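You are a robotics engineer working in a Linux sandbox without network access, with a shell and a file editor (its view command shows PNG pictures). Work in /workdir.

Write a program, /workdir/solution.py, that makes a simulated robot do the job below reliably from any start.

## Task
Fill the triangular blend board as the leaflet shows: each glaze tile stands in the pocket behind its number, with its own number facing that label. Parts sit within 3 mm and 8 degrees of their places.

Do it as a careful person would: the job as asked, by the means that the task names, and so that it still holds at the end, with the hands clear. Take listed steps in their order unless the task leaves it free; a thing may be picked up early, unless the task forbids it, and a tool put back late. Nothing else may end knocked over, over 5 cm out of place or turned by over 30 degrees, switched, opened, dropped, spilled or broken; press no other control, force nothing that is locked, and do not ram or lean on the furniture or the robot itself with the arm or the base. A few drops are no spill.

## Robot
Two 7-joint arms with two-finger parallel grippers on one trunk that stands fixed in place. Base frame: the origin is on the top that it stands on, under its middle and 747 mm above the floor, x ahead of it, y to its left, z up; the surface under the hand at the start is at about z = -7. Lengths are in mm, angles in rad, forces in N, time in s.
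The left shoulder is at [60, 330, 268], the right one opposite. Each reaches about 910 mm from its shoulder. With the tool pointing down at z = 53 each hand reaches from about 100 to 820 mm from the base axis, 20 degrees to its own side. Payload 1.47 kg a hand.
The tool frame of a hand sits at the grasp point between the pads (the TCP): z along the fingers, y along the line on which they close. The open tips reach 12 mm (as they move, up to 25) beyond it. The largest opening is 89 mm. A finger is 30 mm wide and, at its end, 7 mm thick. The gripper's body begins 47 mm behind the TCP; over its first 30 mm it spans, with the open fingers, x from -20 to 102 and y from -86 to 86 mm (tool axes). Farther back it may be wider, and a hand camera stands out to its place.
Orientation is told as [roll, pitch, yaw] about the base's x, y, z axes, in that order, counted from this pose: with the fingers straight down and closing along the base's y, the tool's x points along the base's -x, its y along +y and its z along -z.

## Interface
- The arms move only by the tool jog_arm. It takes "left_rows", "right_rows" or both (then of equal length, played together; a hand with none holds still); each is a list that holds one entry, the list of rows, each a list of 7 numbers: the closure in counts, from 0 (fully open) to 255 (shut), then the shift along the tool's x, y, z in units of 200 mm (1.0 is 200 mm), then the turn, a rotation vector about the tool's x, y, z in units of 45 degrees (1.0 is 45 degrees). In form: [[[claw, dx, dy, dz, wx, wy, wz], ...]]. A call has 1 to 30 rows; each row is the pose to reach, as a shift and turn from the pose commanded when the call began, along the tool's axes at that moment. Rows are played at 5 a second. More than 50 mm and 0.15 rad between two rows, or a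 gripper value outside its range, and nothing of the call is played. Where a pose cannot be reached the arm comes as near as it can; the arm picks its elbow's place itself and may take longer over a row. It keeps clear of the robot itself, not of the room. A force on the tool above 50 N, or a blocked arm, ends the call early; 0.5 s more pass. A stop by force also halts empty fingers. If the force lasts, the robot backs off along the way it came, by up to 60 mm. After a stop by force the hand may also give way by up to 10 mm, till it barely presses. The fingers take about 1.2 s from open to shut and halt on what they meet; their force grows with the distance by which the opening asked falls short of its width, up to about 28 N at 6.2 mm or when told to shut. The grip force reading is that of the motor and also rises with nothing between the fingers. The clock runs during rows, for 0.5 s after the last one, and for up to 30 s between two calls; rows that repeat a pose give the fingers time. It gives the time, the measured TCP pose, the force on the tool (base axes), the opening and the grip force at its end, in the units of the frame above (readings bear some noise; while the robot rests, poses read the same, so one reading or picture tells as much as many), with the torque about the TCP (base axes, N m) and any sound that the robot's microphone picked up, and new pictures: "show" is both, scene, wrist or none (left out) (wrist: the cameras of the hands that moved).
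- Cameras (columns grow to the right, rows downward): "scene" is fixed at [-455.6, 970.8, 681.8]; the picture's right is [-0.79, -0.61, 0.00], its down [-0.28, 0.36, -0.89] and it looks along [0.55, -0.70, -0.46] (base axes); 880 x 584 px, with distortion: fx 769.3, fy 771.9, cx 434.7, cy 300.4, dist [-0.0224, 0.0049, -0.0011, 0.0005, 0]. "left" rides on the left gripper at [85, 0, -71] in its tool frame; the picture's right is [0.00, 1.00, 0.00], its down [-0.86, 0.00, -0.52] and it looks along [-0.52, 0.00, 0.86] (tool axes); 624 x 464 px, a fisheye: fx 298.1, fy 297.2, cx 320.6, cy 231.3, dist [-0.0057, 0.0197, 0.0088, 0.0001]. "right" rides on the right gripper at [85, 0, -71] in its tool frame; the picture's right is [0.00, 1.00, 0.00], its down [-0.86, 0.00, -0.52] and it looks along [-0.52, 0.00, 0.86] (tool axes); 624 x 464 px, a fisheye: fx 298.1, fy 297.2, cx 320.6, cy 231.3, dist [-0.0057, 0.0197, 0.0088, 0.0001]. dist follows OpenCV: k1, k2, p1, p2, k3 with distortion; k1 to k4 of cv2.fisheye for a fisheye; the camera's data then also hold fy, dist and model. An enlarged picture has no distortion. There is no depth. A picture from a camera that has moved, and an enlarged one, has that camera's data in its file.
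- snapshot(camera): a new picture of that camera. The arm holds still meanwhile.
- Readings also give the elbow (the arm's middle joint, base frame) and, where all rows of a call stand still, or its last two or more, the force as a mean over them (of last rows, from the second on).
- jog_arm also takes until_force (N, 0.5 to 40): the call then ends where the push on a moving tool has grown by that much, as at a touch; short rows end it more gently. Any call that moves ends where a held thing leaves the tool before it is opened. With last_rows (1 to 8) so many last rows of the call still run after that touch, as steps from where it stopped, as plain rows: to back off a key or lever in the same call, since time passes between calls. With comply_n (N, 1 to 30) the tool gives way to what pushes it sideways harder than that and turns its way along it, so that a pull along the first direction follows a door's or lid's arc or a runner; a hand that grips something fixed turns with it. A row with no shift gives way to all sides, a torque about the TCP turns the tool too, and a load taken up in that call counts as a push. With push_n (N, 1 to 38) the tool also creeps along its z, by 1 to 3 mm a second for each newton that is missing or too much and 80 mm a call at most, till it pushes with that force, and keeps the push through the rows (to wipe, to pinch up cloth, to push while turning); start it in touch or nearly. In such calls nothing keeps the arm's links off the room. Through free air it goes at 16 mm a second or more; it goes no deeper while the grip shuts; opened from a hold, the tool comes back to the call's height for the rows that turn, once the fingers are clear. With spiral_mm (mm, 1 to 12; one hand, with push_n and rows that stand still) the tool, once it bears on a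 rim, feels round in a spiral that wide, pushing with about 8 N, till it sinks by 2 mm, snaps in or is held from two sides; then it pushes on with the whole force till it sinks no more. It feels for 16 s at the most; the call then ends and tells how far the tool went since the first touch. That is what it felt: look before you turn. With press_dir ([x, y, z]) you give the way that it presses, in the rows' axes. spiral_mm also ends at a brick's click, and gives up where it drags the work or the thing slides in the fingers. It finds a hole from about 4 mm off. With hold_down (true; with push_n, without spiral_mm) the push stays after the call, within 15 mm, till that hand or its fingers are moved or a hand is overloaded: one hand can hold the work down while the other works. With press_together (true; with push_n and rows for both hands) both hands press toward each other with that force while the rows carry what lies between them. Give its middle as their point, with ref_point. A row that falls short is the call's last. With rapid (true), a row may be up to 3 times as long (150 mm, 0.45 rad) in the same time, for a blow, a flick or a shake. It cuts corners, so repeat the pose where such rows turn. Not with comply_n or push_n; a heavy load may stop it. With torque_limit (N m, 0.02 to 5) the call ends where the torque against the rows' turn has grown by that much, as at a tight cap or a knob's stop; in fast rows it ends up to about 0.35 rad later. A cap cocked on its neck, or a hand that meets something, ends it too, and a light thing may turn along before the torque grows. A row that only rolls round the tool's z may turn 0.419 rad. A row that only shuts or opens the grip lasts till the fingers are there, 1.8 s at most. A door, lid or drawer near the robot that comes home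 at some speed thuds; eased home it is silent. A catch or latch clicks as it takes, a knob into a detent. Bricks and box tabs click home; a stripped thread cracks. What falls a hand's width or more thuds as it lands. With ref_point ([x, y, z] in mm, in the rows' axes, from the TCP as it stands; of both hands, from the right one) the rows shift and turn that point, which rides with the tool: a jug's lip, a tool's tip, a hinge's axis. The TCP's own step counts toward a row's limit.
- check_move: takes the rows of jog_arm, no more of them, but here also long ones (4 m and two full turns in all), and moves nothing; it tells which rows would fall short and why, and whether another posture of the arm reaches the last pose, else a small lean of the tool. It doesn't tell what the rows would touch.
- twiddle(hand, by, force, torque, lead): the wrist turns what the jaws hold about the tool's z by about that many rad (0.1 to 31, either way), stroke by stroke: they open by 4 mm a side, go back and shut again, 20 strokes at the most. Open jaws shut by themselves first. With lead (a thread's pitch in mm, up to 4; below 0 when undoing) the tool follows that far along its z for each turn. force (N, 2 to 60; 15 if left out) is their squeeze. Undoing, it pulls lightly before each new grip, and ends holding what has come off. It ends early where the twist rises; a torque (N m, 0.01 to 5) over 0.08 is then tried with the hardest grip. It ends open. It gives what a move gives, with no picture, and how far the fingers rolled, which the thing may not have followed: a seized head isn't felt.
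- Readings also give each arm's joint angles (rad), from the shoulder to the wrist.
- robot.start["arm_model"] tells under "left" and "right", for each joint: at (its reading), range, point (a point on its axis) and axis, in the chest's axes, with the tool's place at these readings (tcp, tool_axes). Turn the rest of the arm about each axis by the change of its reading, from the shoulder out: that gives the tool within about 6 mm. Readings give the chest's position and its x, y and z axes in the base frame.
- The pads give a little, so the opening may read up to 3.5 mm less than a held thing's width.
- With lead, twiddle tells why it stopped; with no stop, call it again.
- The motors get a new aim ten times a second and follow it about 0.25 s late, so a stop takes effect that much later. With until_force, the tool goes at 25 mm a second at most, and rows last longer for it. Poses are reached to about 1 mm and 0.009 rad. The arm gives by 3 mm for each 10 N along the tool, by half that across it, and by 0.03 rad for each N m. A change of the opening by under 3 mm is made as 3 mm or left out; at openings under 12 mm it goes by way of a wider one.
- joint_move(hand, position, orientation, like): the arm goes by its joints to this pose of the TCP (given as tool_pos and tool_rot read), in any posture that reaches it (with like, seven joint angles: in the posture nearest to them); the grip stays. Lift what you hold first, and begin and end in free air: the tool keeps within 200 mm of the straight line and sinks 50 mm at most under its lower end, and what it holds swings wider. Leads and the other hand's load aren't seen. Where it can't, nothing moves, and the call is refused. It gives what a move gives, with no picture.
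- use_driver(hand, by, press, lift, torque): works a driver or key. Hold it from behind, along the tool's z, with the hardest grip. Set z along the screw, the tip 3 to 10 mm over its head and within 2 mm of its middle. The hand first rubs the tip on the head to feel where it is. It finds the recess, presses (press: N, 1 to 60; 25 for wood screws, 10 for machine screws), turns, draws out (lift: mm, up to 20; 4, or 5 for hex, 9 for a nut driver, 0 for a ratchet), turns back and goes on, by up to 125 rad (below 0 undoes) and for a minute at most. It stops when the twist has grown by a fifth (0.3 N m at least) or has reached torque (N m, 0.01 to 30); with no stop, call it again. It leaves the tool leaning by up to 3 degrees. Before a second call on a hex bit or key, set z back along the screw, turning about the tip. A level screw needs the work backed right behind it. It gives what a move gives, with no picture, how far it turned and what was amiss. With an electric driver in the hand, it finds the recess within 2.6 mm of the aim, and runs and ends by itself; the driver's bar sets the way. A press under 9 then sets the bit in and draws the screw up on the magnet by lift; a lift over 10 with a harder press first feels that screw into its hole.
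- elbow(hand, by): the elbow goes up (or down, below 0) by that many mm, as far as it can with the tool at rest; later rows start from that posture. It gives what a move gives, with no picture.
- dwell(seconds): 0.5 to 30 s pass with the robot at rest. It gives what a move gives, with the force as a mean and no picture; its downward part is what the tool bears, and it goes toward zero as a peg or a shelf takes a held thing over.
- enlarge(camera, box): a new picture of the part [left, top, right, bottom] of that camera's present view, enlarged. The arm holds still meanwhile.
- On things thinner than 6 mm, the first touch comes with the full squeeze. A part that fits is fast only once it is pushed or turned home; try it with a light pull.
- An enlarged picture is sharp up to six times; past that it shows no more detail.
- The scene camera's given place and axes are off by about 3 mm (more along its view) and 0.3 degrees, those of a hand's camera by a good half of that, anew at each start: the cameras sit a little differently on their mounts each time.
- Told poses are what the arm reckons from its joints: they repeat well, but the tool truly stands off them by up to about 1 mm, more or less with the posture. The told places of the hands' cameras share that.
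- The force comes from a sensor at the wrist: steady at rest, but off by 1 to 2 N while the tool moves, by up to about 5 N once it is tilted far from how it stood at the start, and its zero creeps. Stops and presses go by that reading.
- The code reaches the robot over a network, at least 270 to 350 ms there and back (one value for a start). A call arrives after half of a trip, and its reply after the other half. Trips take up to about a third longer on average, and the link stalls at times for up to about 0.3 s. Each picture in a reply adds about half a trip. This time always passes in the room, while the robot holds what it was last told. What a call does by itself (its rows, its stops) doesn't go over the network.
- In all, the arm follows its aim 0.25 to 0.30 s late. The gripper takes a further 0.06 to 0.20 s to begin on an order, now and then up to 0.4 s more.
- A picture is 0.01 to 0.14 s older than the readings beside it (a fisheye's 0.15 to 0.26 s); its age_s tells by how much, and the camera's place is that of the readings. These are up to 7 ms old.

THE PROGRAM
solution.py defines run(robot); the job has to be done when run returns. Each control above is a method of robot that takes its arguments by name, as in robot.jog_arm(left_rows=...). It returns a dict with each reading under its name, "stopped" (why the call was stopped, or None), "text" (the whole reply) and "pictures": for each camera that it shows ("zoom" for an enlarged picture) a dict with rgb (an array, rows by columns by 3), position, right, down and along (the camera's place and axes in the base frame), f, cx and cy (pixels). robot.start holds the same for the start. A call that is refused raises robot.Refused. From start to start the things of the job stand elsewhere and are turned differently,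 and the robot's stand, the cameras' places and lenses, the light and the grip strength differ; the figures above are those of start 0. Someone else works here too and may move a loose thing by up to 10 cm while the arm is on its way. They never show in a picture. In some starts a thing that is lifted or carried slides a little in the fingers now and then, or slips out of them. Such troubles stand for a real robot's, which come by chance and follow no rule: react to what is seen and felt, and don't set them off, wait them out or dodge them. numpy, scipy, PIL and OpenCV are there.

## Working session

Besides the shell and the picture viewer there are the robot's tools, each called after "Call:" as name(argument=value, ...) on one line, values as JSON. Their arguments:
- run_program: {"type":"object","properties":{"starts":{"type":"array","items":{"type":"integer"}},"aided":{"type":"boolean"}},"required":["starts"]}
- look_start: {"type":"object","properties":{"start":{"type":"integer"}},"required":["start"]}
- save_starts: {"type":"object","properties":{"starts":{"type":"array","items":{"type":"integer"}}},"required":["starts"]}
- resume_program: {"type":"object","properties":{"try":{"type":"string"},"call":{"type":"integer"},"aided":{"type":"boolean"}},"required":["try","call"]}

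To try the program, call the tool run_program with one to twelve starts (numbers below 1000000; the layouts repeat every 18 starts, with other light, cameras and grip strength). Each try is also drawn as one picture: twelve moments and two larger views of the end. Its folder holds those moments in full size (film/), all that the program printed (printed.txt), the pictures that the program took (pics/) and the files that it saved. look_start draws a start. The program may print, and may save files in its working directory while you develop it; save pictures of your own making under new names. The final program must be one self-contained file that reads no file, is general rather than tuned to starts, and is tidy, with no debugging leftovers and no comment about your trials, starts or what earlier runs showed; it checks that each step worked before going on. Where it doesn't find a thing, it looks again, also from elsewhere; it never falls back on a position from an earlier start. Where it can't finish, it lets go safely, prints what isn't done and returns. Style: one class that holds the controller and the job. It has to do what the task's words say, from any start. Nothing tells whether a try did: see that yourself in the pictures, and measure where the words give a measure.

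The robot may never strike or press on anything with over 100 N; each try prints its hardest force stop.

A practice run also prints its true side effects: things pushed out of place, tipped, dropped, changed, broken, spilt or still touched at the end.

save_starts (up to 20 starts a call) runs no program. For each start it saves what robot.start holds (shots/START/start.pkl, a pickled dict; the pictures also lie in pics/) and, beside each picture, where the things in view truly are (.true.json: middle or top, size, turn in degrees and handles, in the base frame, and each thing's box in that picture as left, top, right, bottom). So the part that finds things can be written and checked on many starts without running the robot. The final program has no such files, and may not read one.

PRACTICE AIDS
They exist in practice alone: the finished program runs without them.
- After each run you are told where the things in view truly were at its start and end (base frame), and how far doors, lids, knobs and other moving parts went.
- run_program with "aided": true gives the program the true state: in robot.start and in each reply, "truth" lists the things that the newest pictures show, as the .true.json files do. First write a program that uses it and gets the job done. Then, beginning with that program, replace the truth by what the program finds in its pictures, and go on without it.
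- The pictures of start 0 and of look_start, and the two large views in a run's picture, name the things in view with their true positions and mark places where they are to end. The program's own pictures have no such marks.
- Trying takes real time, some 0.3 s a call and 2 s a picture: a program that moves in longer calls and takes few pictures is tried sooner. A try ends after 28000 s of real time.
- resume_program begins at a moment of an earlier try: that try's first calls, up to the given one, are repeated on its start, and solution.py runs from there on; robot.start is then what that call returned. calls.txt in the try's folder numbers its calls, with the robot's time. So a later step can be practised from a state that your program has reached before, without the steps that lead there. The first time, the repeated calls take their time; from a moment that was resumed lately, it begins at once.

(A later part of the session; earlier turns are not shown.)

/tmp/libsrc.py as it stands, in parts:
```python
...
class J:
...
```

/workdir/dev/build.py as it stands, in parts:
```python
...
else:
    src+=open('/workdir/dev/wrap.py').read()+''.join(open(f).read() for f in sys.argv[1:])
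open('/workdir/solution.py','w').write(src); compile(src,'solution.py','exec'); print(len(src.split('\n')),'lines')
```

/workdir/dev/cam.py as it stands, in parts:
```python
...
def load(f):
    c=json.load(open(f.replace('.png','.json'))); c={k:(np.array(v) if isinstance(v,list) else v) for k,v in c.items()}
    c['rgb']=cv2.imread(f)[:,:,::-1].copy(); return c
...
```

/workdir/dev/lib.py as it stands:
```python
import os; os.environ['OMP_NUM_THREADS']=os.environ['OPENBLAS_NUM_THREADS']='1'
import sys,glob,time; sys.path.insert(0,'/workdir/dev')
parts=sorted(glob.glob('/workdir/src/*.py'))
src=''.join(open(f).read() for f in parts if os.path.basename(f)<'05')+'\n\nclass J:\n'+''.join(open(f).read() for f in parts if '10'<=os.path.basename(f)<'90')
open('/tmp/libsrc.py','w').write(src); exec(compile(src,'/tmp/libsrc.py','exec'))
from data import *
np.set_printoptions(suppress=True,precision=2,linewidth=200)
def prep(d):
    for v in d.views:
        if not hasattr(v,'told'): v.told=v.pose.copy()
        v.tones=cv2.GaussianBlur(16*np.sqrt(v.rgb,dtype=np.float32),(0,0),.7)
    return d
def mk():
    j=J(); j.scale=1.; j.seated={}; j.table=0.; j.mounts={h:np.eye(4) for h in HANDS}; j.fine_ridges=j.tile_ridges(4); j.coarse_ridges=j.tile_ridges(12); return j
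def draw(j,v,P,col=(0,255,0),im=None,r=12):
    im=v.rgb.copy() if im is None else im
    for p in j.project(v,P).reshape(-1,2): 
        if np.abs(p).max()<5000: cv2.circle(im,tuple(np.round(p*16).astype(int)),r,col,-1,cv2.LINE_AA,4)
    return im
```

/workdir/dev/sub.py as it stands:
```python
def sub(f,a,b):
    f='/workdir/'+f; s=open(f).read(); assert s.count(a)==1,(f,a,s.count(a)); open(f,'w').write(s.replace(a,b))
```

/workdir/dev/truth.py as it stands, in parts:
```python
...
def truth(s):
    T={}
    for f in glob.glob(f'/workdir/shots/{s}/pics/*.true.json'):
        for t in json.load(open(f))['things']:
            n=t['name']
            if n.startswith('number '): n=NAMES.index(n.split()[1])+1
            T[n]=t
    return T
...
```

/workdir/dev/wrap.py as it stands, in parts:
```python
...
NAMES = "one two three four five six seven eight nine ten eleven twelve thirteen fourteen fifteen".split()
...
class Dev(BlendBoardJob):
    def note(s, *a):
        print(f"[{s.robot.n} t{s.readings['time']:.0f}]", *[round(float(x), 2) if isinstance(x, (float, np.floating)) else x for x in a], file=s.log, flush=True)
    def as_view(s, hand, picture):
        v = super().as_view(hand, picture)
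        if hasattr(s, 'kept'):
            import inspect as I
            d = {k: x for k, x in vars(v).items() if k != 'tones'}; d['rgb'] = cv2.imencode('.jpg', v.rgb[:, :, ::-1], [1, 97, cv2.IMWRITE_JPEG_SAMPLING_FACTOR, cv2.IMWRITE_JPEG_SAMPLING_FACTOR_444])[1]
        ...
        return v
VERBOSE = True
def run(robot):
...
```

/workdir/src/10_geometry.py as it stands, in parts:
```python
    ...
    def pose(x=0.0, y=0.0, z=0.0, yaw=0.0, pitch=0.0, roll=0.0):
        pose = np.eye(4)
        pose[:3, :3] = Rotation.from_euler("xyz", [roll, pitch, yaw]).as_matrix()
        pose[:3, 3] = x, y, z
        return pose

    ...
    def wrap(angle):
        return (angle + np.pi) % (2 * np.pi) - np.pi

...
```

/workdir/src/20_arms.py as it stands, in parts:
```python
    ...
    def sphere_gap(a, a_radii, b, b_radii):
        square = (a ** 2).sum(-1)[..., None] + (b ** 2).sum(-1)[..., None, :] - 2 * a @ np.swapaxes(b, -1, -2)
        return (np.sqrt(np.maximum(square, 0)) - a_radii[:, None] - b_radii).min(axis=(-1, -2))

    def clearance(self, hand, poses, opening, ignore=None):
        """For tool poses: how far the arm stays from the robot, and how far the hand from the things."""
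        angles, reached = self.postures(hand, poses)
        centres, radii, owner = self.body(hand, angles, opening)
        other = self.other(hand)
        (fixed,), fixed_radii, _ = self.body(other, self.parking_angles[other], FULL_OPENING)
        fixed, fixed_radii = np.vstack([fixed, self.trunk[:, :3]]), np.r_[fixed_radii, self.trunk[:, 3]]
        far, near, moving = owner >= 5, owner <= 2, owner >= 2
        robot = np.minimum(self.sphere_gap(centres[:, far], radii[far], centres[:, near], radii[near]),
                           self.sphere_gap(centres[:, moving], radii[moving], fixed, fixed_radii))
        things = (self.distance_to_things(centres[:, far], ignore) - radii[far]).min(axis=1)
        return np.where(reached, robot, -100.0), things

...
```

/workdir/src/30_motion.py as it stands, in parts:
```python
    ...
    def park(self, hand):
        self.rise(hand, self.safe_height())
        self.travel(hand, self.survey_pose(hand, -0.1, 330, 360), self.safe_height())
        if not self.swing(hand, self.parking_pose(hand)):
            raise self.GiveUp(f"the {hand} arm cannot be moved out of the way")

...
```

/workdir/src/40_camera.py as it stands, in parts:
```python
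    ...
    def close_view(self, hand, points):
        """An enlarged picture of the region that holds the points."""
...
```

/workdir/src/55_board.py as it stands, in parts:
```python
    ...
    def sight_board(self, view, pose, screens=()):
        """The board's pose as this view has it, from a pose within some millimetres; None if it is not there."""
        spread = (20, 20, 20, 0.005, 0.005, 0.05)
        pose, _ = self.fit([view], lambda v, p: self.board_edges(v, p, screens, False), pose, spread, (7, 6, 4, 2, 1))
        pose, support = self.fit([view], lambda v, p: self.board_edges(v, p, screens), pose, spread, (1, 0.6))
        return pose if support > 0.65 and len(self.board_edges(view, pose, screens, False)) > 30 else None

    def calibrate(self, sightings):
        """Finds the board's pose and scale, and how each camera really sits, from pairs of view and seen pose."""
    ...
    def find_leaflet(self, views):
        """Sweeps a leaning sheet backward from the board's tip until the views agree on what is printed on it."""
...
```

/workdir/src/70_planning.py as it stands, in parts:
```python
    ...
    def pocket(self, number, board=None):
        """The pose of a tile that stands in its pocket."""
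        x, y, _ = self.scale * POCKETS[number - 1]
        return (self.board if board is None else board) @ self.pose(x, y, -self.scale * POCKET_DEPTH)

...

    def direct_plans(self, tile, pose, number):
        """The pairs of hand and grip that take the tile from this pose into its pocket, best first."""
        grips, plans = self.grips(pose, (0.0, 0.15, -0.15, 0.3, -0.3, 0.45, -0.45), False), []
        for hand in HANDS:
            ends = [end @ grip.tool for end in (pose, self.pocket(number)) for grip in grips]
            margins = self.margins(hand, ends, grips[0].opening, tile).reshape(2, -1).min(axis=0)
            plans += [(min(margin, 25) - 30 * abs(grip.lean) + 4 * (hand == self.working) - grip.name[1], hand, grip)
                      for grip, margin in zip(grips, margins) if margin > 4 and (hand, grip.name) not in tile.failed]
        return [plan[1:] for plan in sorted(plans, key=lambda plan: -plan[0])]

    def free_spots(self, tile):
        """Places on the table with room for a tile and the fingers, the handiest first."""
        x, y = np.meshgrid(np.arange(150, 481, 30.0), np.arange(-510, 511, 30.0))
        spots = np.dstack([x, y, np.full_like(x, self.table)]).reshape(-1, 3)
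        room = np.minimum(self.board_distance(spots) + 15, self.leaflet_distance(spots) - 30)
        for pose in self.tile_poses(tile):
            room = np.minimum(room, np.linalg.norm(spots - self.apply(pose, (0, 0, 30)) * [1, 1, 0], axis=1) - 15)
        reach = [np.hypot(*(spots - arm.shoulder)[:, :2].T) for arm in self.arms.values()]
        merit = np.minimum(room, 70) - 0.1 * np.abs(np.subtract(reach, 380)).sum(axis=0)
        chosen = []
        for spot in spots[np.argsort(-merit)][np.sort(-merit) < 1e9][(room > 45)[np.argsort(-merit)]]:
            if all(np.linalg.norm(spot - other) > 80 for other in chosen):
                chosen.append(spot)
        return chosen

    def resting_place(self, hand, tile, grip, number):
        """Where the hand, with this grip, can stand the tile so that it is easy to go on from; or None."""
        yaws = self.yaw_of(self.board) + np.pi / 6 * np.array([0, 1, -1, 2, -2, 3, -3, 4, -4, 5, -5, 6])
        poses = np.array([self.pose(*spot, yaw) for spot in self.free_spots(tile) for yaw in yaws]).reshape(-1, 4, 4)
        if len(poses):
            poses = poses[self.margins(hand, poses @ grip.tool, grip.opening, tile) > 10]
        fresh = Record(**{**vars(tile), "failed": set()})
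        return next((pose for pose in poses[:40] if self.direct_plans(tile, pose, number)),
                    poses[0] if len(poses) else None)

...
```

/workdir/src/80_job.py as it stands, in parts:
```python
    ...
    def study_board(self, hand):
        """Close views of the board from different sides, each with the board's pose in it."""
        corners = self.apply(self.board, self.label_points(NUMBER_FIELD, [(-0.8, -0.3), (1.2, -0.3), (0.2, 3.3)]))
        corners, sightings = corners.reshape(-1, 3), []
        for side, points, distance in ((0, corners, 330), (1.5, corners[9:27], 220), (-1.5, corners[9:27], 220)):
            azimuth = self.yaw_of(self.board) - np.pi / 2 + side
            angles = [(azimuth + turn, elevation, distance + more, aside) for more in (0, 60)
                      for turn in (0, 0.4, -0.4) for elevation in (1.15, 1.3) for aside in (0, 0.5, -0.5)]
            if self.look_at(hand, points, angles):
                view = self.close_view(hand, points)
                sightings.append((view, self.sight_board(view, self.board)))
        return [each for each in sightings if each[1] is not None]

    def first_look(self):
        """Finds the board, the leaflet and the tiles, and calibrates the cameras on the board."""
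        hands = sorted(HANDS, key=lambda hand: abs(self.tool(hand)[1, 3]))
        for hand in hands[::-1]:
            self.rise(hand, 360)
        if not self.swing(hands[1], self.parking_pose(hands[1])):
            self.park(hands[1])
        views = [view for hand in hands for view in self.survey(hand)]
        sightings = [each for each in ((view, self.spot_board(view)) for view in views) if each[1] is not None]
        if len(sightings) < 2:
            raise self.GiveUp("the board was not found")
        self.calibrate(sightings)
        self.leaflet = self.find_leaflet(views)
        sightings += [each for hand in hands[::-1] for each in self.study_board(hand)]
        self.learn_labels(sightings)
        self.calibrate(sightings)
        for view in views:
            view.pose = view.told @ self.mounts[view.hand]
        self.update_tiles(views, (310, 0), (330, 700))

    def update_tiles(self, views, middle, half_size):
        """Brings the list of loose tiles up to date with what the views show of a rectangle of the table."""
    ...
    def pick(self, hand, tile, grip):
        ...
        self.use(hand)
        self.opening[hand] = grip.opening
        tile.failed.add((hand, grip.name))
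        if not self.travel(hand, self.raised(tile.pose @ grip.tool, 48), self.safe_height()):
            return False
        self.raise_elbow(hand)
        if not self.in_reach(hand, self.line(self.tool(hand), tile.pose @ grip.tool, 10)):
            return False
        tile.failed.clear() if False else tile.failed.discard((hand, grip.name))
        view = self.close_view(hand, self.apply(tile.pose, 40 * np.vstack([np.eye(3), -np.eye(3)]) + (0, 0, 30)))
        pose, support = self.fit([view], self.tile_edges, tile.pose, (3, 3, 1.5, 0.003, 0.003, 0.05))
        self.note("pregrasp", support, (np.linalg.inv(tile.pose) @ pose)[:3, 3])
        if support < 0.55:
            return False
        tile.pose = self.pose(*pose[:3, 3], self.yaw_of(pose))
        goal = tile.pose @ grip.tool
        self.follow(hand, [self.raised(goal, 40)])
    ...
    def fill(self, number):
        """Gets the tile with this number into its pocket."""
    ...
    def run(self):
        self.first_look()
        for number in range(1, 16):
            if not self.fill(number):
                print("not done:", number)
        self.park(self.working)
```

```bash
cd /workdir && grep -E ' down |SOUND|SHORT|END' runs/009_start0/log.txt | cut -c1-200 | head -50; grep STOP runs/009_start0/log.txt | grep -v 'as much as was asked' | cut -c1-250 | head
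```

```text
[504 t984] down [-0.25 -0.34 10.87] [-0.09  0.06  4.07] [0.8, -0.5, -0.8] stopped in row 5 (right hand): the force on the tool changed by as much as was asked; the commanded pose now lies on the row's
[510 t992] down [ 0.45 -0.24 10.72] [0.4  0.17 2.42] [0.4, -0.6, -1.0] stopped in row 6 (right hand): the force on the tool changed by as much as was asked; the commanded pose now lies on the row's li
[539 t1048] down [-0.11  0.02 10.22] [ 0.21 -0.14  4.22] [0.7, -0.1, -0.6] stopped in row 6 (right hand): the force on the tool changed by as much as was asked; the commanded pose now lies on the row'
[543 t1053] down [-0.03  0.12 10.39] [-0.01  0.33  4.29] [0.9, -0.1, -0.8] stopped in row 6 (right hand): the force on the tool changed by as much as was asked; the commanded pose now lies on the row'
[607 t1176] down [ 0.36 -0.24 10.64] [ 0.88 -0.21  3.64] [0.2, -0.7, -0.9] stopped in row 6 (right hand): the force on the tool changed by as much as was asked; the commanded pose now lies on the row'
[643 t1248] down [ 0.16 -0.75 11.44] [ 0.01 -0.26  4.24] [-0.2, -0.1, -0.8] stopped in row 6 (left hand): the force on the tool changed by as much as was asked; the commanded pose now lies on the row'
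[649 t1256] down [ 0.1   0.35 10.79] [0.01 0.24 5.89] [-0.2, 0.1, 0.3] stopped in row 5 (left hand): the force on the tool changed by as much as was asked; the commanded pose now lies on the row's lin
[655 t1263] down [ 0.95 -0.28 11.01] [1.23 0.45 3.71] [0.3, -2.0, 0.2] stopped in row 7 (left hand): the force on the tool changed by as much as was asked; the commanded pose now lies on the row's lin
[710 t1362] down [-0.38 -0.89  9.58] [ 0.11  0.58 -2.72] [1.0, 0.4, -0.3] stopped in row 8 (right hand): the force on the tool changed by as much as was asked; the commanded pose now lies on the row's
[941 t1688] SHORT right hand would fall short: row 28, 29 (row 28: the arm would meet the other arm; short by 15.0 mm and 0.087 rad; another posture of the arm reaches the last pose)
[942 t1688] SHORT right hand would fall short: row 26, 27, 28, 29, 30 (row 26: the arm would meet the other arm; short by 7.0 mm and 0.052 rad; another posture of the arm reaches the last pose)
[943 t1688] SHORT right hand would fall short: row 23, 24, 25, 26, 27, 28, 29, 30 (row 23: the arm is stretched; short by 4.0 mm and 0.017 rad; another posture of the arm reaches the last pose)
[1089 t1925] down [ 0.14 -0.13 10.96] [ 0.24 -0.11  2.36] [0.3, -0.1, -0.6] stopped in row 6 (left hand): the force on the tool changed by as much as was asked; the commanded pose now lies on the row'
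[1197 t2073] SHORT right hand would fall short: row 27, 28, 29, 30 (row 27: the arm would meet the other arm; short by 11.0 mm and 0.087 rad; no clear posture reaches the last pose from here; it does 
[1198 t2073] SHORT right hand would fall short: row 24, 25, 26, 27, 28, 29, 30 (row 24: the arm would meet the other arm; short by 7.0 mm and 0.052 rad; no clear posture reaches the last pose from her
[1199 t2073] SHORT right hand would fall short: row 24, 25, 26, 27, 28, 29, 30 (row 24: the arm would meet the other arm; short by 8.0 mm and 0.07 rad; no clear posture reaches the last pose from here
[1200 t2073] SHORT right hand would fall short: row 30 (row 30: the arm would meet the other arm; short by 5.0 mm and 0.0 rad; no clear posture reaches the last pose from here; it does with the tool t
[1201 t2073] SHORT right hand would fall short: row 28, 29, 30 (row 28: the arm would meet the other arm; short by 8.0 mm and 0.07 rad; no clear posture reaches the last pose from here; it does with t
[1202 t2073] SHORT right hand would fall short: row 26, 27, 28, 29, 30 (row 26: the arm is stretched; short by 7.0 mm and 0.052 rad; no clear posture reaches the last pose from here; it does with the 
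[1203 t2073] SHORT right hand would fall short: row 30 (row 30: the arm would meet the other arm; short by 9.0 mm and 0.0 rad; no clear posture reaches the last pose from here; it does with the tool t
[1204 t2073] SHORT right hand would fall short: row 26, 27, 28, 29, 30 (row 26: the arm would meet the other arm; short by 4.0 mm and 0.017 rad; no clear posture reaches the last pose from here; it do
[1205 t2073] SHORT right hand would fall short: row 24, 25, 26, 27, 28, 29, 30 (row 24: the arm is stretched; short by 19.0 mm and 0.105 rad; no clear posture reaches the last pose from here; it does 
[1496 t2632] SHORT left hand would fall short: row 29, 30 (row 29: joint 7 at its end (1 is at the shoulder); short by 4.0 mm and 0.75 rad; another posture of the arm reaches the last pose)
[1497 t2632] SHORT left hand would fall short: row 28, 29, 30 (row 28: joint 7 at its end (1 is at the shoulder); short by 3.0 mm and 0.733 rad; another posture of the arm reaches the last pose)
[1498 t2632] SHORT left hand would fall short: row 27, 28, 29, 30 (row 27: the arm is stretched; short by 23.0 mm and 3.491 rad; another posture of the arm reaches the last pose)
[1594 t2800] down [-0.12 -0.31 10.59] [-0.27  0.17 -0.91] [-0.2, 0.2, 1.0] stopped in row 8 (left hand): the force on the tool changed by as much as was asked; the commanded pose now lies on the row's
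[1602 t2809] SHORT left hand would fall short: row 5, 6, 7, 8, 9, 10, 11, 12, 13, 14, 15, 16, 17, 18, 19, 20 (row 5: the arm would meet the other arm; short by 1.0 mm and 0.087 rad; another posture of
[1603 t2809] SHORT left hand would fall short: row 3, 4, 5, 6, 7, 8, 9, 10, 11, 12, 13, 14, 15, 16, 17, 18, 19, 20, 21, 22, 23, 24 (row 3: the arm would meet the other arm; short by 12.0 mm and 0.0 ra
[1604 t2809] SHORT left hand would fall short: row 3, 4, 5, 6, 7, 8, 9, 10, 11, 12, 13, 14, 15, 16, 17, 18, 19, 20, 21, 22, 23, 24, 25, 26, 27, 28, 29, 30 (row 3: the arm would meet the other arm; sho
[1605 t2809] SHORT left hand would fall short: row 3, 4, 5, 6, 7 (row 3: the arm would meet the other arm; short by 9.0 mm and 0.122 rad; no clear posture reaches the last pose from here; it does with
[1606 t2809] SHORT left hand would fall short: row 3, 4, 5, 6, 7, 8, 9, 10, 11 (row 3: the arm would meet the other arm; short by 12.0 mm and 0.0 rad; no clear posture reaches the last pose from here;
[1607 t2809] SHORT left hand would fall short: row 3, 4, 5, 6, 7, 8, 9, 10, 11, 12, 13, 14, 15, 16, 17 (row 3: the arm would meet the other arm; short by 6.0 mm and 0.0 rad; no clear posture reaches t
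[1608 t2809] SHORT left hand would fall short: row 6 (row 6: the arm would meet the other arm; short by 19.0 mm and 0.0 rad; no clear posture reaches the last pose from here; it does with the tool tur
[1609 t2809] SHORT left hand would fall short: row 3, 8, 9, 10 (row 3: the arm would meet the other arm; short by 12.0 mm and 0.0 rad; no clear posture reaches the last pose from here; it does with th
[1610 t2809] SHORT left hand would fall short: row 3, 4, 5, 6, 7, 8, 9, 10, 11, 12, 13, 15, 16 (row 3: the arm would meet the other arm; short by 6.0 mm and 0.0 rad; no clear posture reaches the last 
[1615 t2817] SHORT left hand would fall short: row 7, 8, 9, 10, 11, 12, 13, 14, 15, 16, 17, 18, 19, 20, 21 (row 7: the arm would meet the other arm; short by 2.0 mm and 0.07 rad; another posture of th
[1616 t2817] SHORT left hand would fall short: row 9, 10, 11, 12, 13, 14, 15, 16, 17, 18, 19, 20, 21, 22, 23, 24, 25 (row 9: the arm would meet the other arm; short by 2.0 mm and 0.087 rad; another po
[1617 t2817] SHORT left hand would fall short: row 10, 11, 12, 13, 14, 15, 16, 17, 18, 19, 20, 21, 22, 23, 24, 25, 26, 27, 28, 29, 30 (row 10: the arm would meet the other arm; short by 3.0 mm and 0.1
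[1618 t2817] SHORT left hand would fall short: row 3, 4, 5, 6 (row 3: the arm would meet the other arm; short by 4.0 mm and 0.052 rad; no clear posture reaches the last pose from here; it does with th
[1619 t2817] SHORT left hand would fall short: row 4, 5, 6, 7, 8, 9, 10 (row 4: the arm would meet the other arm; short by 4.0 mm and 0.052 rad; no clear posture reaches the last pose from here; it do
[1620 t2817] SHORT left hand would fall short: row 7, 8, 9, 10, 11, 12, 13, 14, 15, 16 (row 7: the arm would meet the other arm; short by 9.0 mm and 0.105 rad; no clear posture reaches the last pose f
[1621 t2817] SHORT left hand would fall short: row 6 (row 6: the arm would meet the other arm; short by 18.0 mm and 0.0 rad; no clear posture reaches the last pose from here; it does with the tool tur
[1622 t2817] SHORT left hand would fall short: row 8, 9, 10 (row 8: the arm would meet the other arm; short by 13.0 mm and 0.0 rad; no clear posture reaches the last pose from here; it does with the t
[1623 t2817] SHORT left hand would fall short: row 9, 10, 11, 12, 13, 14, 15, 16 (row 9: the arm would meet the other arm; short by 4.0 mm and 0.087 rad; no clear posture reaches the last pose from he
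[1628 t2824] SHORT left hand would fall short: row 6, 7, 8, 9, 10, 11, 12, 13, 14, 15, 16, 17, 18, 19, 20, 21 (row 6: the arm would meet the other arm; short by 4.0 mm and 0.157 rad; no clear posture 
[1629 t2824] SHORT left hand would fall short: row 8, 9, 10, 11, 12, 13, 14, 15, 16, 17, 18, 19, 20, 21, 22, 23, 24, 25 (row 8: the arm would meet the other arm; short by 3.0 mm and 0.122 rad; no clea
[1630 t2824] SHORT left hand would fall short: row 9, 10, 11, 12, 13, 14, 15, 16, 17, 18, 19, 20, 21, 22, 23, 24, 25, 26, 27, 28, 29, 30 (row 9: the arm would meet the other arm; short by 1.0 mm and 0
[1631 t2824] SHORT left hand would fall short: row 3, 4, 5, 6 (row 3: the arm would meet the other arm; short by 5.0 mm and 0.052 rad; no clear posture reaches the last pose from here; it does with th
[1632 t2824] SHORT left hand would fall short: row 4, 5, 6, 7, 8, 9, 10 (row 4: the arm would meet the other arm; short by 4.0 mm and 0.052 rad; no clear posture reaches the last pose from here; it do
[1633 t2824] SHORT left hand would fall short: row 7, 8, 9, 10, 11, 12, 13, 14, 15, 16 (row 7: the arm would meet the other arm; short by 9.0 mm and 0.105 rad; no clear posture reaches the last pose f
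```

View /workdir/runs/009_start0/film.png

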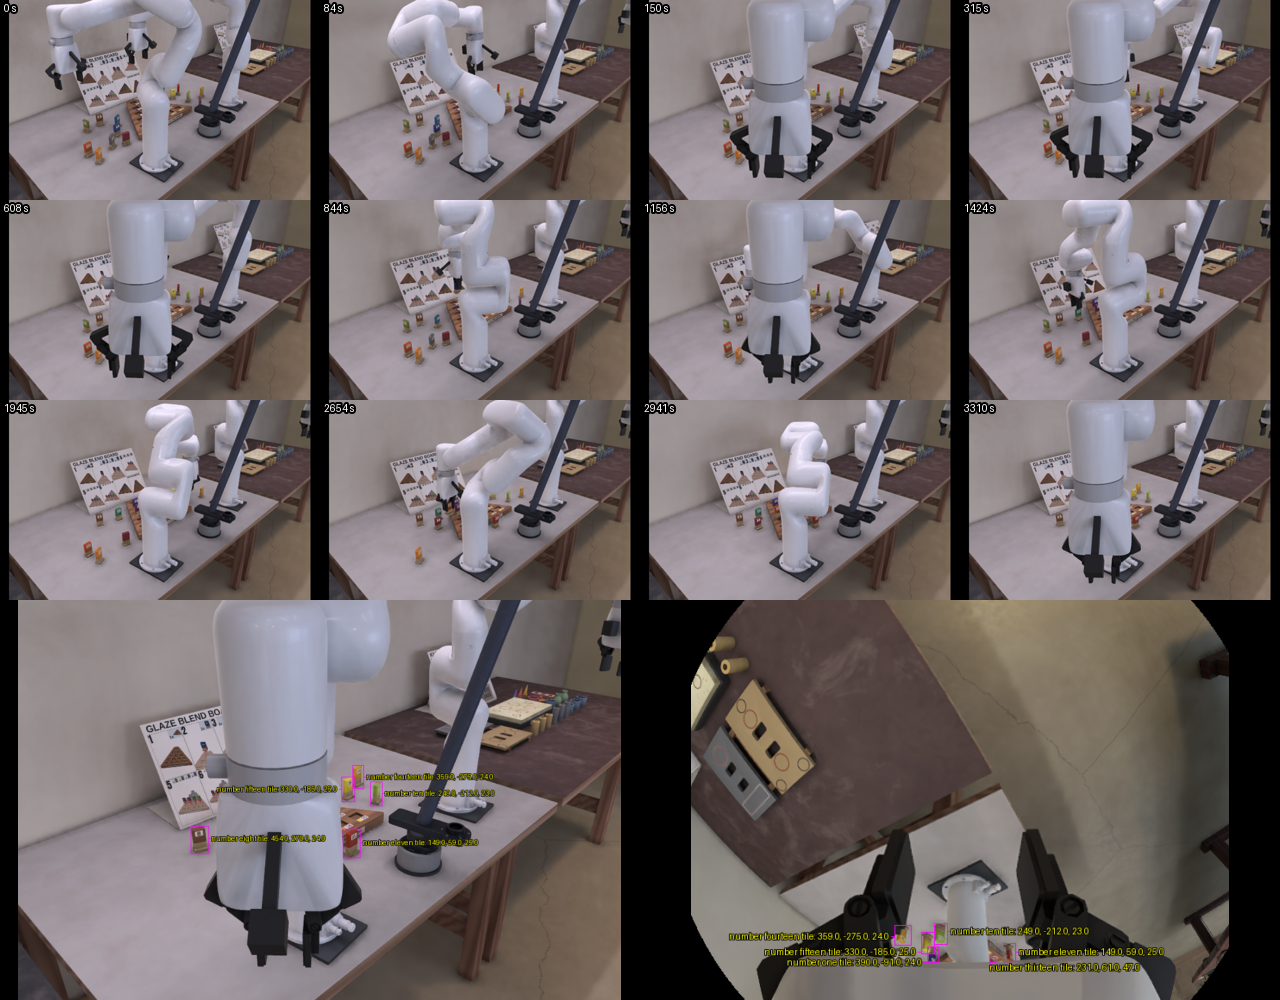

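```bash
cd /workdir && python3 - <<'E'
import sys; sys.path.insert(0,'/workdir/dev')
from sub import sub
sub('src/80_job.py','''        self.calibrate(sightings)
        self.leaflet = self.find_leaflet(views)
        sightings += [each for hand in hands[::-1] for each in self.study_board(hand)]
''','''        self.calibrate(sightings)
        self.leaflet = self.find_leaflet(views)
        closer = [view for hand in hands[::-1] for view in self.study_board(hand)]
        sightings = [(view, self.sight_board(view, self.board)) for view in views + closer]
        sightings = [each for each in sightings if each[1] is not None]
''')
sub('src/80_job.py','''"""Close views of the board from different sides, each with the board's pose in it."""''','''"""Close views of the board from different sides."""''')
sub('src/80_job.py','corners, sightings = corners.reshape(-1, 3), []','corners, views = corners.reshape(-1, 3), []')
sub('src/80_job.py','''                view = self.close_view(hand, points)
                sightings.append((view, self.sight_board(view, self.board)))
        return [each for each in sightings if each[1] is not None]
''','''                views.append(self.close_view(hand, points))
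        return views
''')
sub('src/80_job.py','''        self.update_tiles(views, (310, 0), (330, 700))
''','''        self.update_tiles(views, (310, 0), (330, 700))
        self.note("calibrated", len(closer), len(sightings), self.board[:3, 3], self.scale, self.table, len(self.loose))
''')
sub('src/80_job.py','''        tile.failed.clear() if False else tile.failed.discard((hand, grip.name))''','''        tile.failed.discard((hand, grip.name))''')
sub('src/80_job.py','''            if not self.fill(number):
                print("not done:", number)
''','''            if not self.fill(number):
                print("not done:", number)
                break
''')
sub('src/80_job.py','''        self.park(self.working)
''','''        self.study_board("left")
''')
# clearance: keep joint 7 and the stretch in the margin, more room to the other arm
sub('src/20_arms.py','''                           self.sphere_gap(centres[:, moving], radii[moving], fixed, fixed_radii))
''','''                           self.sphere_gap(centres[:, moving], radii[moving], fixed, fixed_radii))
        robot = np.minimum(robot, 80 * (self.arms[hand].limits[6, 1] - np.abs(angles[:, 6])))
''')
sub('src/20_arms.py','np.r_[fixed_radii, self.trunk[:, 3]]','np.r_[fixed_radii + 15, self.trunk[:, 3]]')
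sub('src/70_planning.py','''            plans += [(min(margin, 25) - 30 * abs(grip.lean) + 4 * (hand == self.working) - grip.name[1], hand, grip)
''','''            ease = 2 * (hand == self.working) - self.stretch(hand, pose) - self.stretch(hand, self.pocket(number))
            plans += [(min(margin, 25) - 30 * abs(grip.lean) + ease - grip.name[1], hand, grip)
''')
sub('src/70_planning.py','''    def direct_plans(''','''    def stretch(self, hand, pose):
        """A cost for working far from the hand's own shoulder."""
        return 0.06 * max(0, np.hypot(*(pose[:2, 3] - self.arms[hand].shoulder[:2])) - 480)

    def direct_plans(''')
sub('src/70_planning.py','''        fresh = Record(**{**vars(tile), "failed": set()})
''','')
sub('src/70_planning.py','''        for spot in spots[np.argsort(-merit)][np.sort(-merit) < 1e9][(room > 45)[np.argsort(-merit)]]:''','''        for spot in spots[room > 45][np.argsort(-merit[room > 45])]:''')
sub('dev/wrap.py','[1, 97,','[1, 94,')
sub('dev/wrap.py','''file=s.log, flush=True)
''','''file=s.log, flush=True)
        if a[0] in ('plan', 'not it'):
            s.plans = getattr(s, 'plans', 0) + 1
            if s.plans > len(s.seated) + SLACK: raise RuntimeError('too much trouble')
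''')
sub('dev/wrap.py','VERBOSE = True','VERBOSE = True; SLACK = 4')
E
python3 -c "
import pickle;print(pickle.load(open('/workdir/shots/0/start.pkl','rb'))['arm_model']['right']['range'])"
cat >> dev/lib.py <<'E'
def rload(r):
    f=sorted(glob.glob(f'/workdir/runs/{r}*/data.pkl'))[-1]; d=pickle.load(open(f,'rb')); V=[]
    for v in d['views']:
        v=dict(v); v['rgb']=cv2.imdecode(v['rgb'],1)[:,:,::-1].copy(); V.append(Record(**v))
    return Record(views=V,figures=d['figures'],glazes=d['glazes'],start=d['start'])
def at(d,i):
    v=d.views[i]; v.tones=cv2.GaussianBlur(16*np.sqrt(v.rgb,dtype=np.float32),(0,0),.7)
    j=J(Record(start=d.start)) if not hasattr(d,'j') else d.j; d.j=j; j.note=lambda *a:print('  note',*a)
    vars(j).update(pickle.loads(v.state)); j.figures=d.figures; j.glazes=d.glazes; return j,v
def tr(v,n): return v.truth.get(f'number {NAMES[n-1]} tile' if isinstance(n,int) else n)
E
python3 dev/build.py
```

```text
[[-3.05433, 3.05433], [-2.02458, 2.05949], [-3.05433, 3.05433], [-0.05236, 3.15905], [-3.05433, 3.05433], [-1.65806, 3.10669], [-3.05433, 3.05433]]
1203 lines
```

Call:
run_program(starts=[0], aided=true)

```text
start 0: the program ran to its end; ended at 557 s after 325 calls; force stops 0; side effects: none; picture: runs/010_start0/film.png
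truly, at the start (base frame, mm): number one tile middle [321.0, 283.0, 24.0], turned -89.0 degrees; number two tile middle [58.0, -190.0, 24.0], turned -64.0 degrees; number three tile middle [373.0, 230.0, 24.0], turned -72.0 degrees; number four tile middle [148.0, -166.0, 24.0], turned -55.0 degrees; number five tile middle [272.0, 361.0, 24.0], turned -67.0 degrees; number six tile middle [398.0, -157.0, 24.0], turned -109.0 degrees; number seven tile middle [240.0, 308.0, 24.0], turned 70.0 degrees; number eight tile middle [454.0, 270.0, 24.0], turned -118.0 degrees; number nine tile middle [459.0, 346.0, 23.0], turned -179.0 degrees; number ten tile middle [249.0, -212.0, 23.0], turned -75.0 degrees; number eleven tile middle [346.0, -254.0, 24.0], turned -56.0 degrees; number twelve tile middle [308.0, 458.0, 24.0], turned -92.0 degrees; number thirteen tile middle [242.0, 457.0, 24.0], turned -67.0 degrees; number fourteen tile middle [216.0, -307.0, 24.0], turned -84.0 degrees; number fifteen tile middle [336.0, -183.0, 24.0], turned -121.0 degrees; blend board middle [334.0, 49.0, 8.0], turned -96.0 degrees
truly, at the end (base frame, mm): number one tile middle [445.0, 36.0, 47.0], turned -96.0 degrees; number two tile middle [395.0, 74.0, 47.0], turned -96.0 degrees; number three tile middle [388.0, 12.0, 47.0], turned -96.0 degrees; number four tile middle [345.0, 109.0, 47.0], turned -96.0 degrees; number five tile middle [338.0, 49.0, 47.0], turned -96.0 degrees; number six tile middle [331.0, -12.0, 47.0], turned -96.0 degrees; number seven tile middle [240.0, 308.0, 24.0], turned 70.0 degrees; number eight tile middle [454.0, 270.0, 24.0], turned -118.0 degrees; number nine tile middle [459.0, 346.0, 23.0], turned -179.0 degrees; number ten tile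 middle [249.0, -212.0, 23.0], turned -75.0 degrees; number eleven tile middle [346.0, -254.0, 24.0], turned -56.0 degrees; number twelve tile middle [308.0, 458.0, 24.0], turned -92.0 degrees; number thirteen tile middle [242.0, 457.0, 24.0], turned -67.0 degrees; number fourteen tile middle [216.0, -307.0, 24.0], turned -84.0 degrees; number fifteen tile middle [336.0, -183.0, 24.0], turned -121.0 degrees; blend board middle [334.0, 49.0, 8.0], turned -96.0 degrees
Traceback (most recent call last):
  File "solution.py", line 1198, in run
    try: j.run()
         ~~~~~^^
  File "solution.py", line 1157, in run
    if not self.fill(number):
           ~~~~~~~~~^^^^^^^^
  File "solution.py", line 1137, in fill
    self.note("not it", tile.number)
    ~~~~~~~~~^^^^^^^^^^^^^^^^^^^^^^^
  File "solution.py", line 1186, in note
    if s.plans > len(s.seated) + SLACK: raise RuntimeError('too much trouble')
                                        ^^^^^^^^^^^^^^^^^^^^^^^^^^^^^^^^^^^^^^
RuntimeError: too much trouble
```

```bash
cd /workdir; ls runs | tail -2; cat runs/010_start0/log.txt | cut -c1-200 | tail -n +12 | head -80
```

```text
009_start0
010_start0
[46 t65]   view 11 survey left
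[51 t85]   view 12 study_board left
[54 t90]   view 13 study_board left
[58 t99]   view 14 study_board left
[66 t122]   view 15 study_board right
[70 t133]   view 16 study_board right
[74 t142]   view 17 study_board right
[74 t142] calibrated 6 12 [338.11  49.82  25.42] 1.05 -4.57 21
[83 t176]   view 18 inspect left
[84 t176]   view 19 inspect left
[84 t176] plan 1 1 True left (1, -1, 0.0) [320.01 284.02  -4.33]
[89 t183]   view 20 pick left
[89 t183] pregrasp 1.0 [ 0.11 -0.17 -0.19]
[93 t191] grasp 12.7 [0.1, -0.3, -0.1] [-0.31  0.35 -0.47]
[98 t196]   view 21 aim left
[98 t196] aim 0.96 [ 0.86 -1.09 -0.27] [ 0.18 -0.81  0.32]
[100 t198]   view 22 aim left
[100 t198] aim 1.0 [-0.72 -0.45  0.4 ] [ 0.42 -1.04  0.28]
[104 t202] STOP jog_arm stopped in row 4 (left hand): the force on the tool changed by as much as was asked; the commanded pose now lies on the row's line, as far along as the tool got
[104 t204] down [ 0.58 -0.54 10.27] [ 0.18 -0.08  6.47] [0.3, 0.6, -0.6] stopped in row 4 (left hand): the force on the tool changed by as much as was asked; the commanded pose now lies on the row's l
[106 t205]   view 23 aim left
[106 t205] aim 1.0 [-0.51 -0.59  0.34] [ 0.39 -1.    0.23]
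[110 t209] STOP jog_arm stopped in row 8 (left hand): the force on the tool changed by as much as was asked; the commanded pose now lies on the row's line, as far along as the tool got
[110 t211] down [ 0.46 -0.55  9.79] [-0.06  0.6   0.39] [0.1, 0.1, 0.2] stopped in row 8 (left hand): the force on the tool changed by as much as was asked; the commanded pose now lies on the row's li
[116 t220]   view 24 inspect left
[117 t220]   view 25 inspect left
[117 t220] plan 2 2 True left (1, 1, -0.15) [  59.77 -189.03   -5.22]
[122 t226]   view 26 pick left
[122 t226] pregrasp 0.94 [ 1.03  0.12 -0.8 ]
[125 t232] grasp 12.4 [0.1, -0.5, 0.1] [ 0.04 -0.33  0.02]
[133 t251]   view 27 aim left
[133 t251] aim 1.0 [0.75 0.73 0.32] [-0.1   0.   -0.02]
[135 t253]   view 28 aim left
[135 t253] aim 1.0 [0.32 0.79 1.1 ] [-0.23  0.11 -0.01]
[139 t257] STOP jog_arm stopped in row 8 (left hand): the force on the tool changed by as much as was asked; the commanded pose now lies on the row's line, as far along as the tool got
[139 t259] down [-0.37  0.76 10.97] [0.63 0.72 0.17] [0.0, -0.3, 0.6] stopped in row 8 (left hand): the force on the tool changed by as much as was asked; the commanded pose now lies on the row's line
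[146 t271]   view 29 inspect left
[147 t271]   view 30 inspect left
[147 t271] plan 3 3 True left (1, -1, -0.15) [371.53 231.44  -4.63]
[151 t277]   view 31 pick left
[151 t277] pregrasp 0.93 [ 0.47  0.08 -0.17]
[154 t283] grasp 12.7 [0.2, 0.1, 0.1] [-0.49 -0.4  -0.02]
[159 t288]   view 32 aim left
[159 t288] aim 0.96 [-1.71 -1.14 -0.13] [ 0.54 -0.99  0.47]
[161 t290]   view 33 aim left
[161 t290] aim 0.92 [-1.77 -0.84  0.41] [ 0.28 -0.88  0.18]
[165 t294] STOP jog_arm stopped in row 4 (left hand): the force on the tool changed by as much as was asked; the commanded pose now lies on the row's line, as far along as the tool got
[165 t296] down [0.42 0.05 9.76] [-0.19  0.09  6.86] [0.2, 0.6, -0.6] stopped in row 4 (left hand): the force on the tool changed by as much as was asked; the commanded pose now lies on the row's line
[167 t297]   view 34 aim left
[167 t297] aim 0.97 [-0.77 -0.22  1.1 ] [ 0.42 -0.75  0.3 ]
[171 t301] STOP jog_arm stopped in row 4 (left hand): the force on the tool changed by as much as was asked; the commanded pose now lies on the row's line, as far along as the tool got
[171 t303] down [-0.21  0.18 10.42] [ 0.02 -0.18  6.62] [0.1, 0.1, -0.8] stopped in row 4 (left hand): the force on the tool changed by as much as was asked; the commanded pose now lies on the row's l
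[173 t304]   view 35 aim left
[173 t304] aim 0.97 [-0.96 -0.63  0.51] [ 0.39 -0.84 -0.12]
[177 t308] STOP jog_arm stopped in row 7 (left hand): the force on the tool changed by as much as was asked; the commanded pose now lies on the row's line, as far along as the tool got
[177 t310] down [ 0.44 -0.34 10.37] [-0.03 -0.29  0.97] [0.0, 0.0, 0.2] stopped in row 7 (left hand): the force on the tool changed by as much as was asked; the commanded pose now lies on the row's li
[183 t318]   view 36 inspect left
[184 t318]   view 37 inspect left
[184 t318] plan 4 4 True left (1, -1, 0.15) [ 148.24 -164.68   -3.76]
[189 t326]   view 38 pick left
[189 t326] pregrasp 0.9 [ 0.2  -0.57 -0.34]
[192 t332] grasp 12.7 [0.2, 0.0, -0.1] [0.05 0.06 0.11]
[197 t337]   view 39 aim left
[197 t337] aim 1.0 [ 0.01 -0.68  0.14] [ 0.04 -1.04 -0.28]
[199 t340]   view 40 aim left
[199 t340] aim 1.0 [-0.56 -0.33  0.06] [-0.16 -0.88  0.01]
[203 t344] STOP jog_arm stopped in row 7 (left hand): the force on the tool changed by as much as was asked; the commanded pose now lies on the row's line, as far along as the tool got
[203 t346] down [-0.53 -0.59  9.91] [0.07 0.38 1.11] [-0.1, 0.0, 0.2] stopped in row 7 (left hand): the force on the tool changed by as much as was asked; the commanded pose now lies on the row's line
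[206 t349] plan 5 None False left (1, 1, np.float64(0.15)) [271.15 360.65  -3.58]
[212 t360]   view 41 pick left
[212 t360] pregrasp 0.91 [-0.31  0.63  0.28]
[215 t366] grasp 12.4 [-0.1, -0.3, -0.2] [0.09 0.25 0.02]
[220 t372] STOP jog_arm stopped in row 7 (left hand): the force on the tool changed by as much as was asked; the commanded pose now lies on the row's line, as far along as the tool got
[227 t388]   view 42 inspect left
[228 t388]   view 43 inspect left
[228 t388] plan 5 5 True left (1, -1, 0.0) [419.8  179.93  -3.44]
[232 t393]   view 44 pick left
[232 t393] pregrasp 0.96 [ 0.47  0.2  -0.17]
[236 t401] grasp 12.7 [0.2, -0.1, 0.0] [-0.31  0.1   0.13]
[242 t407]   view 45 aim left
```

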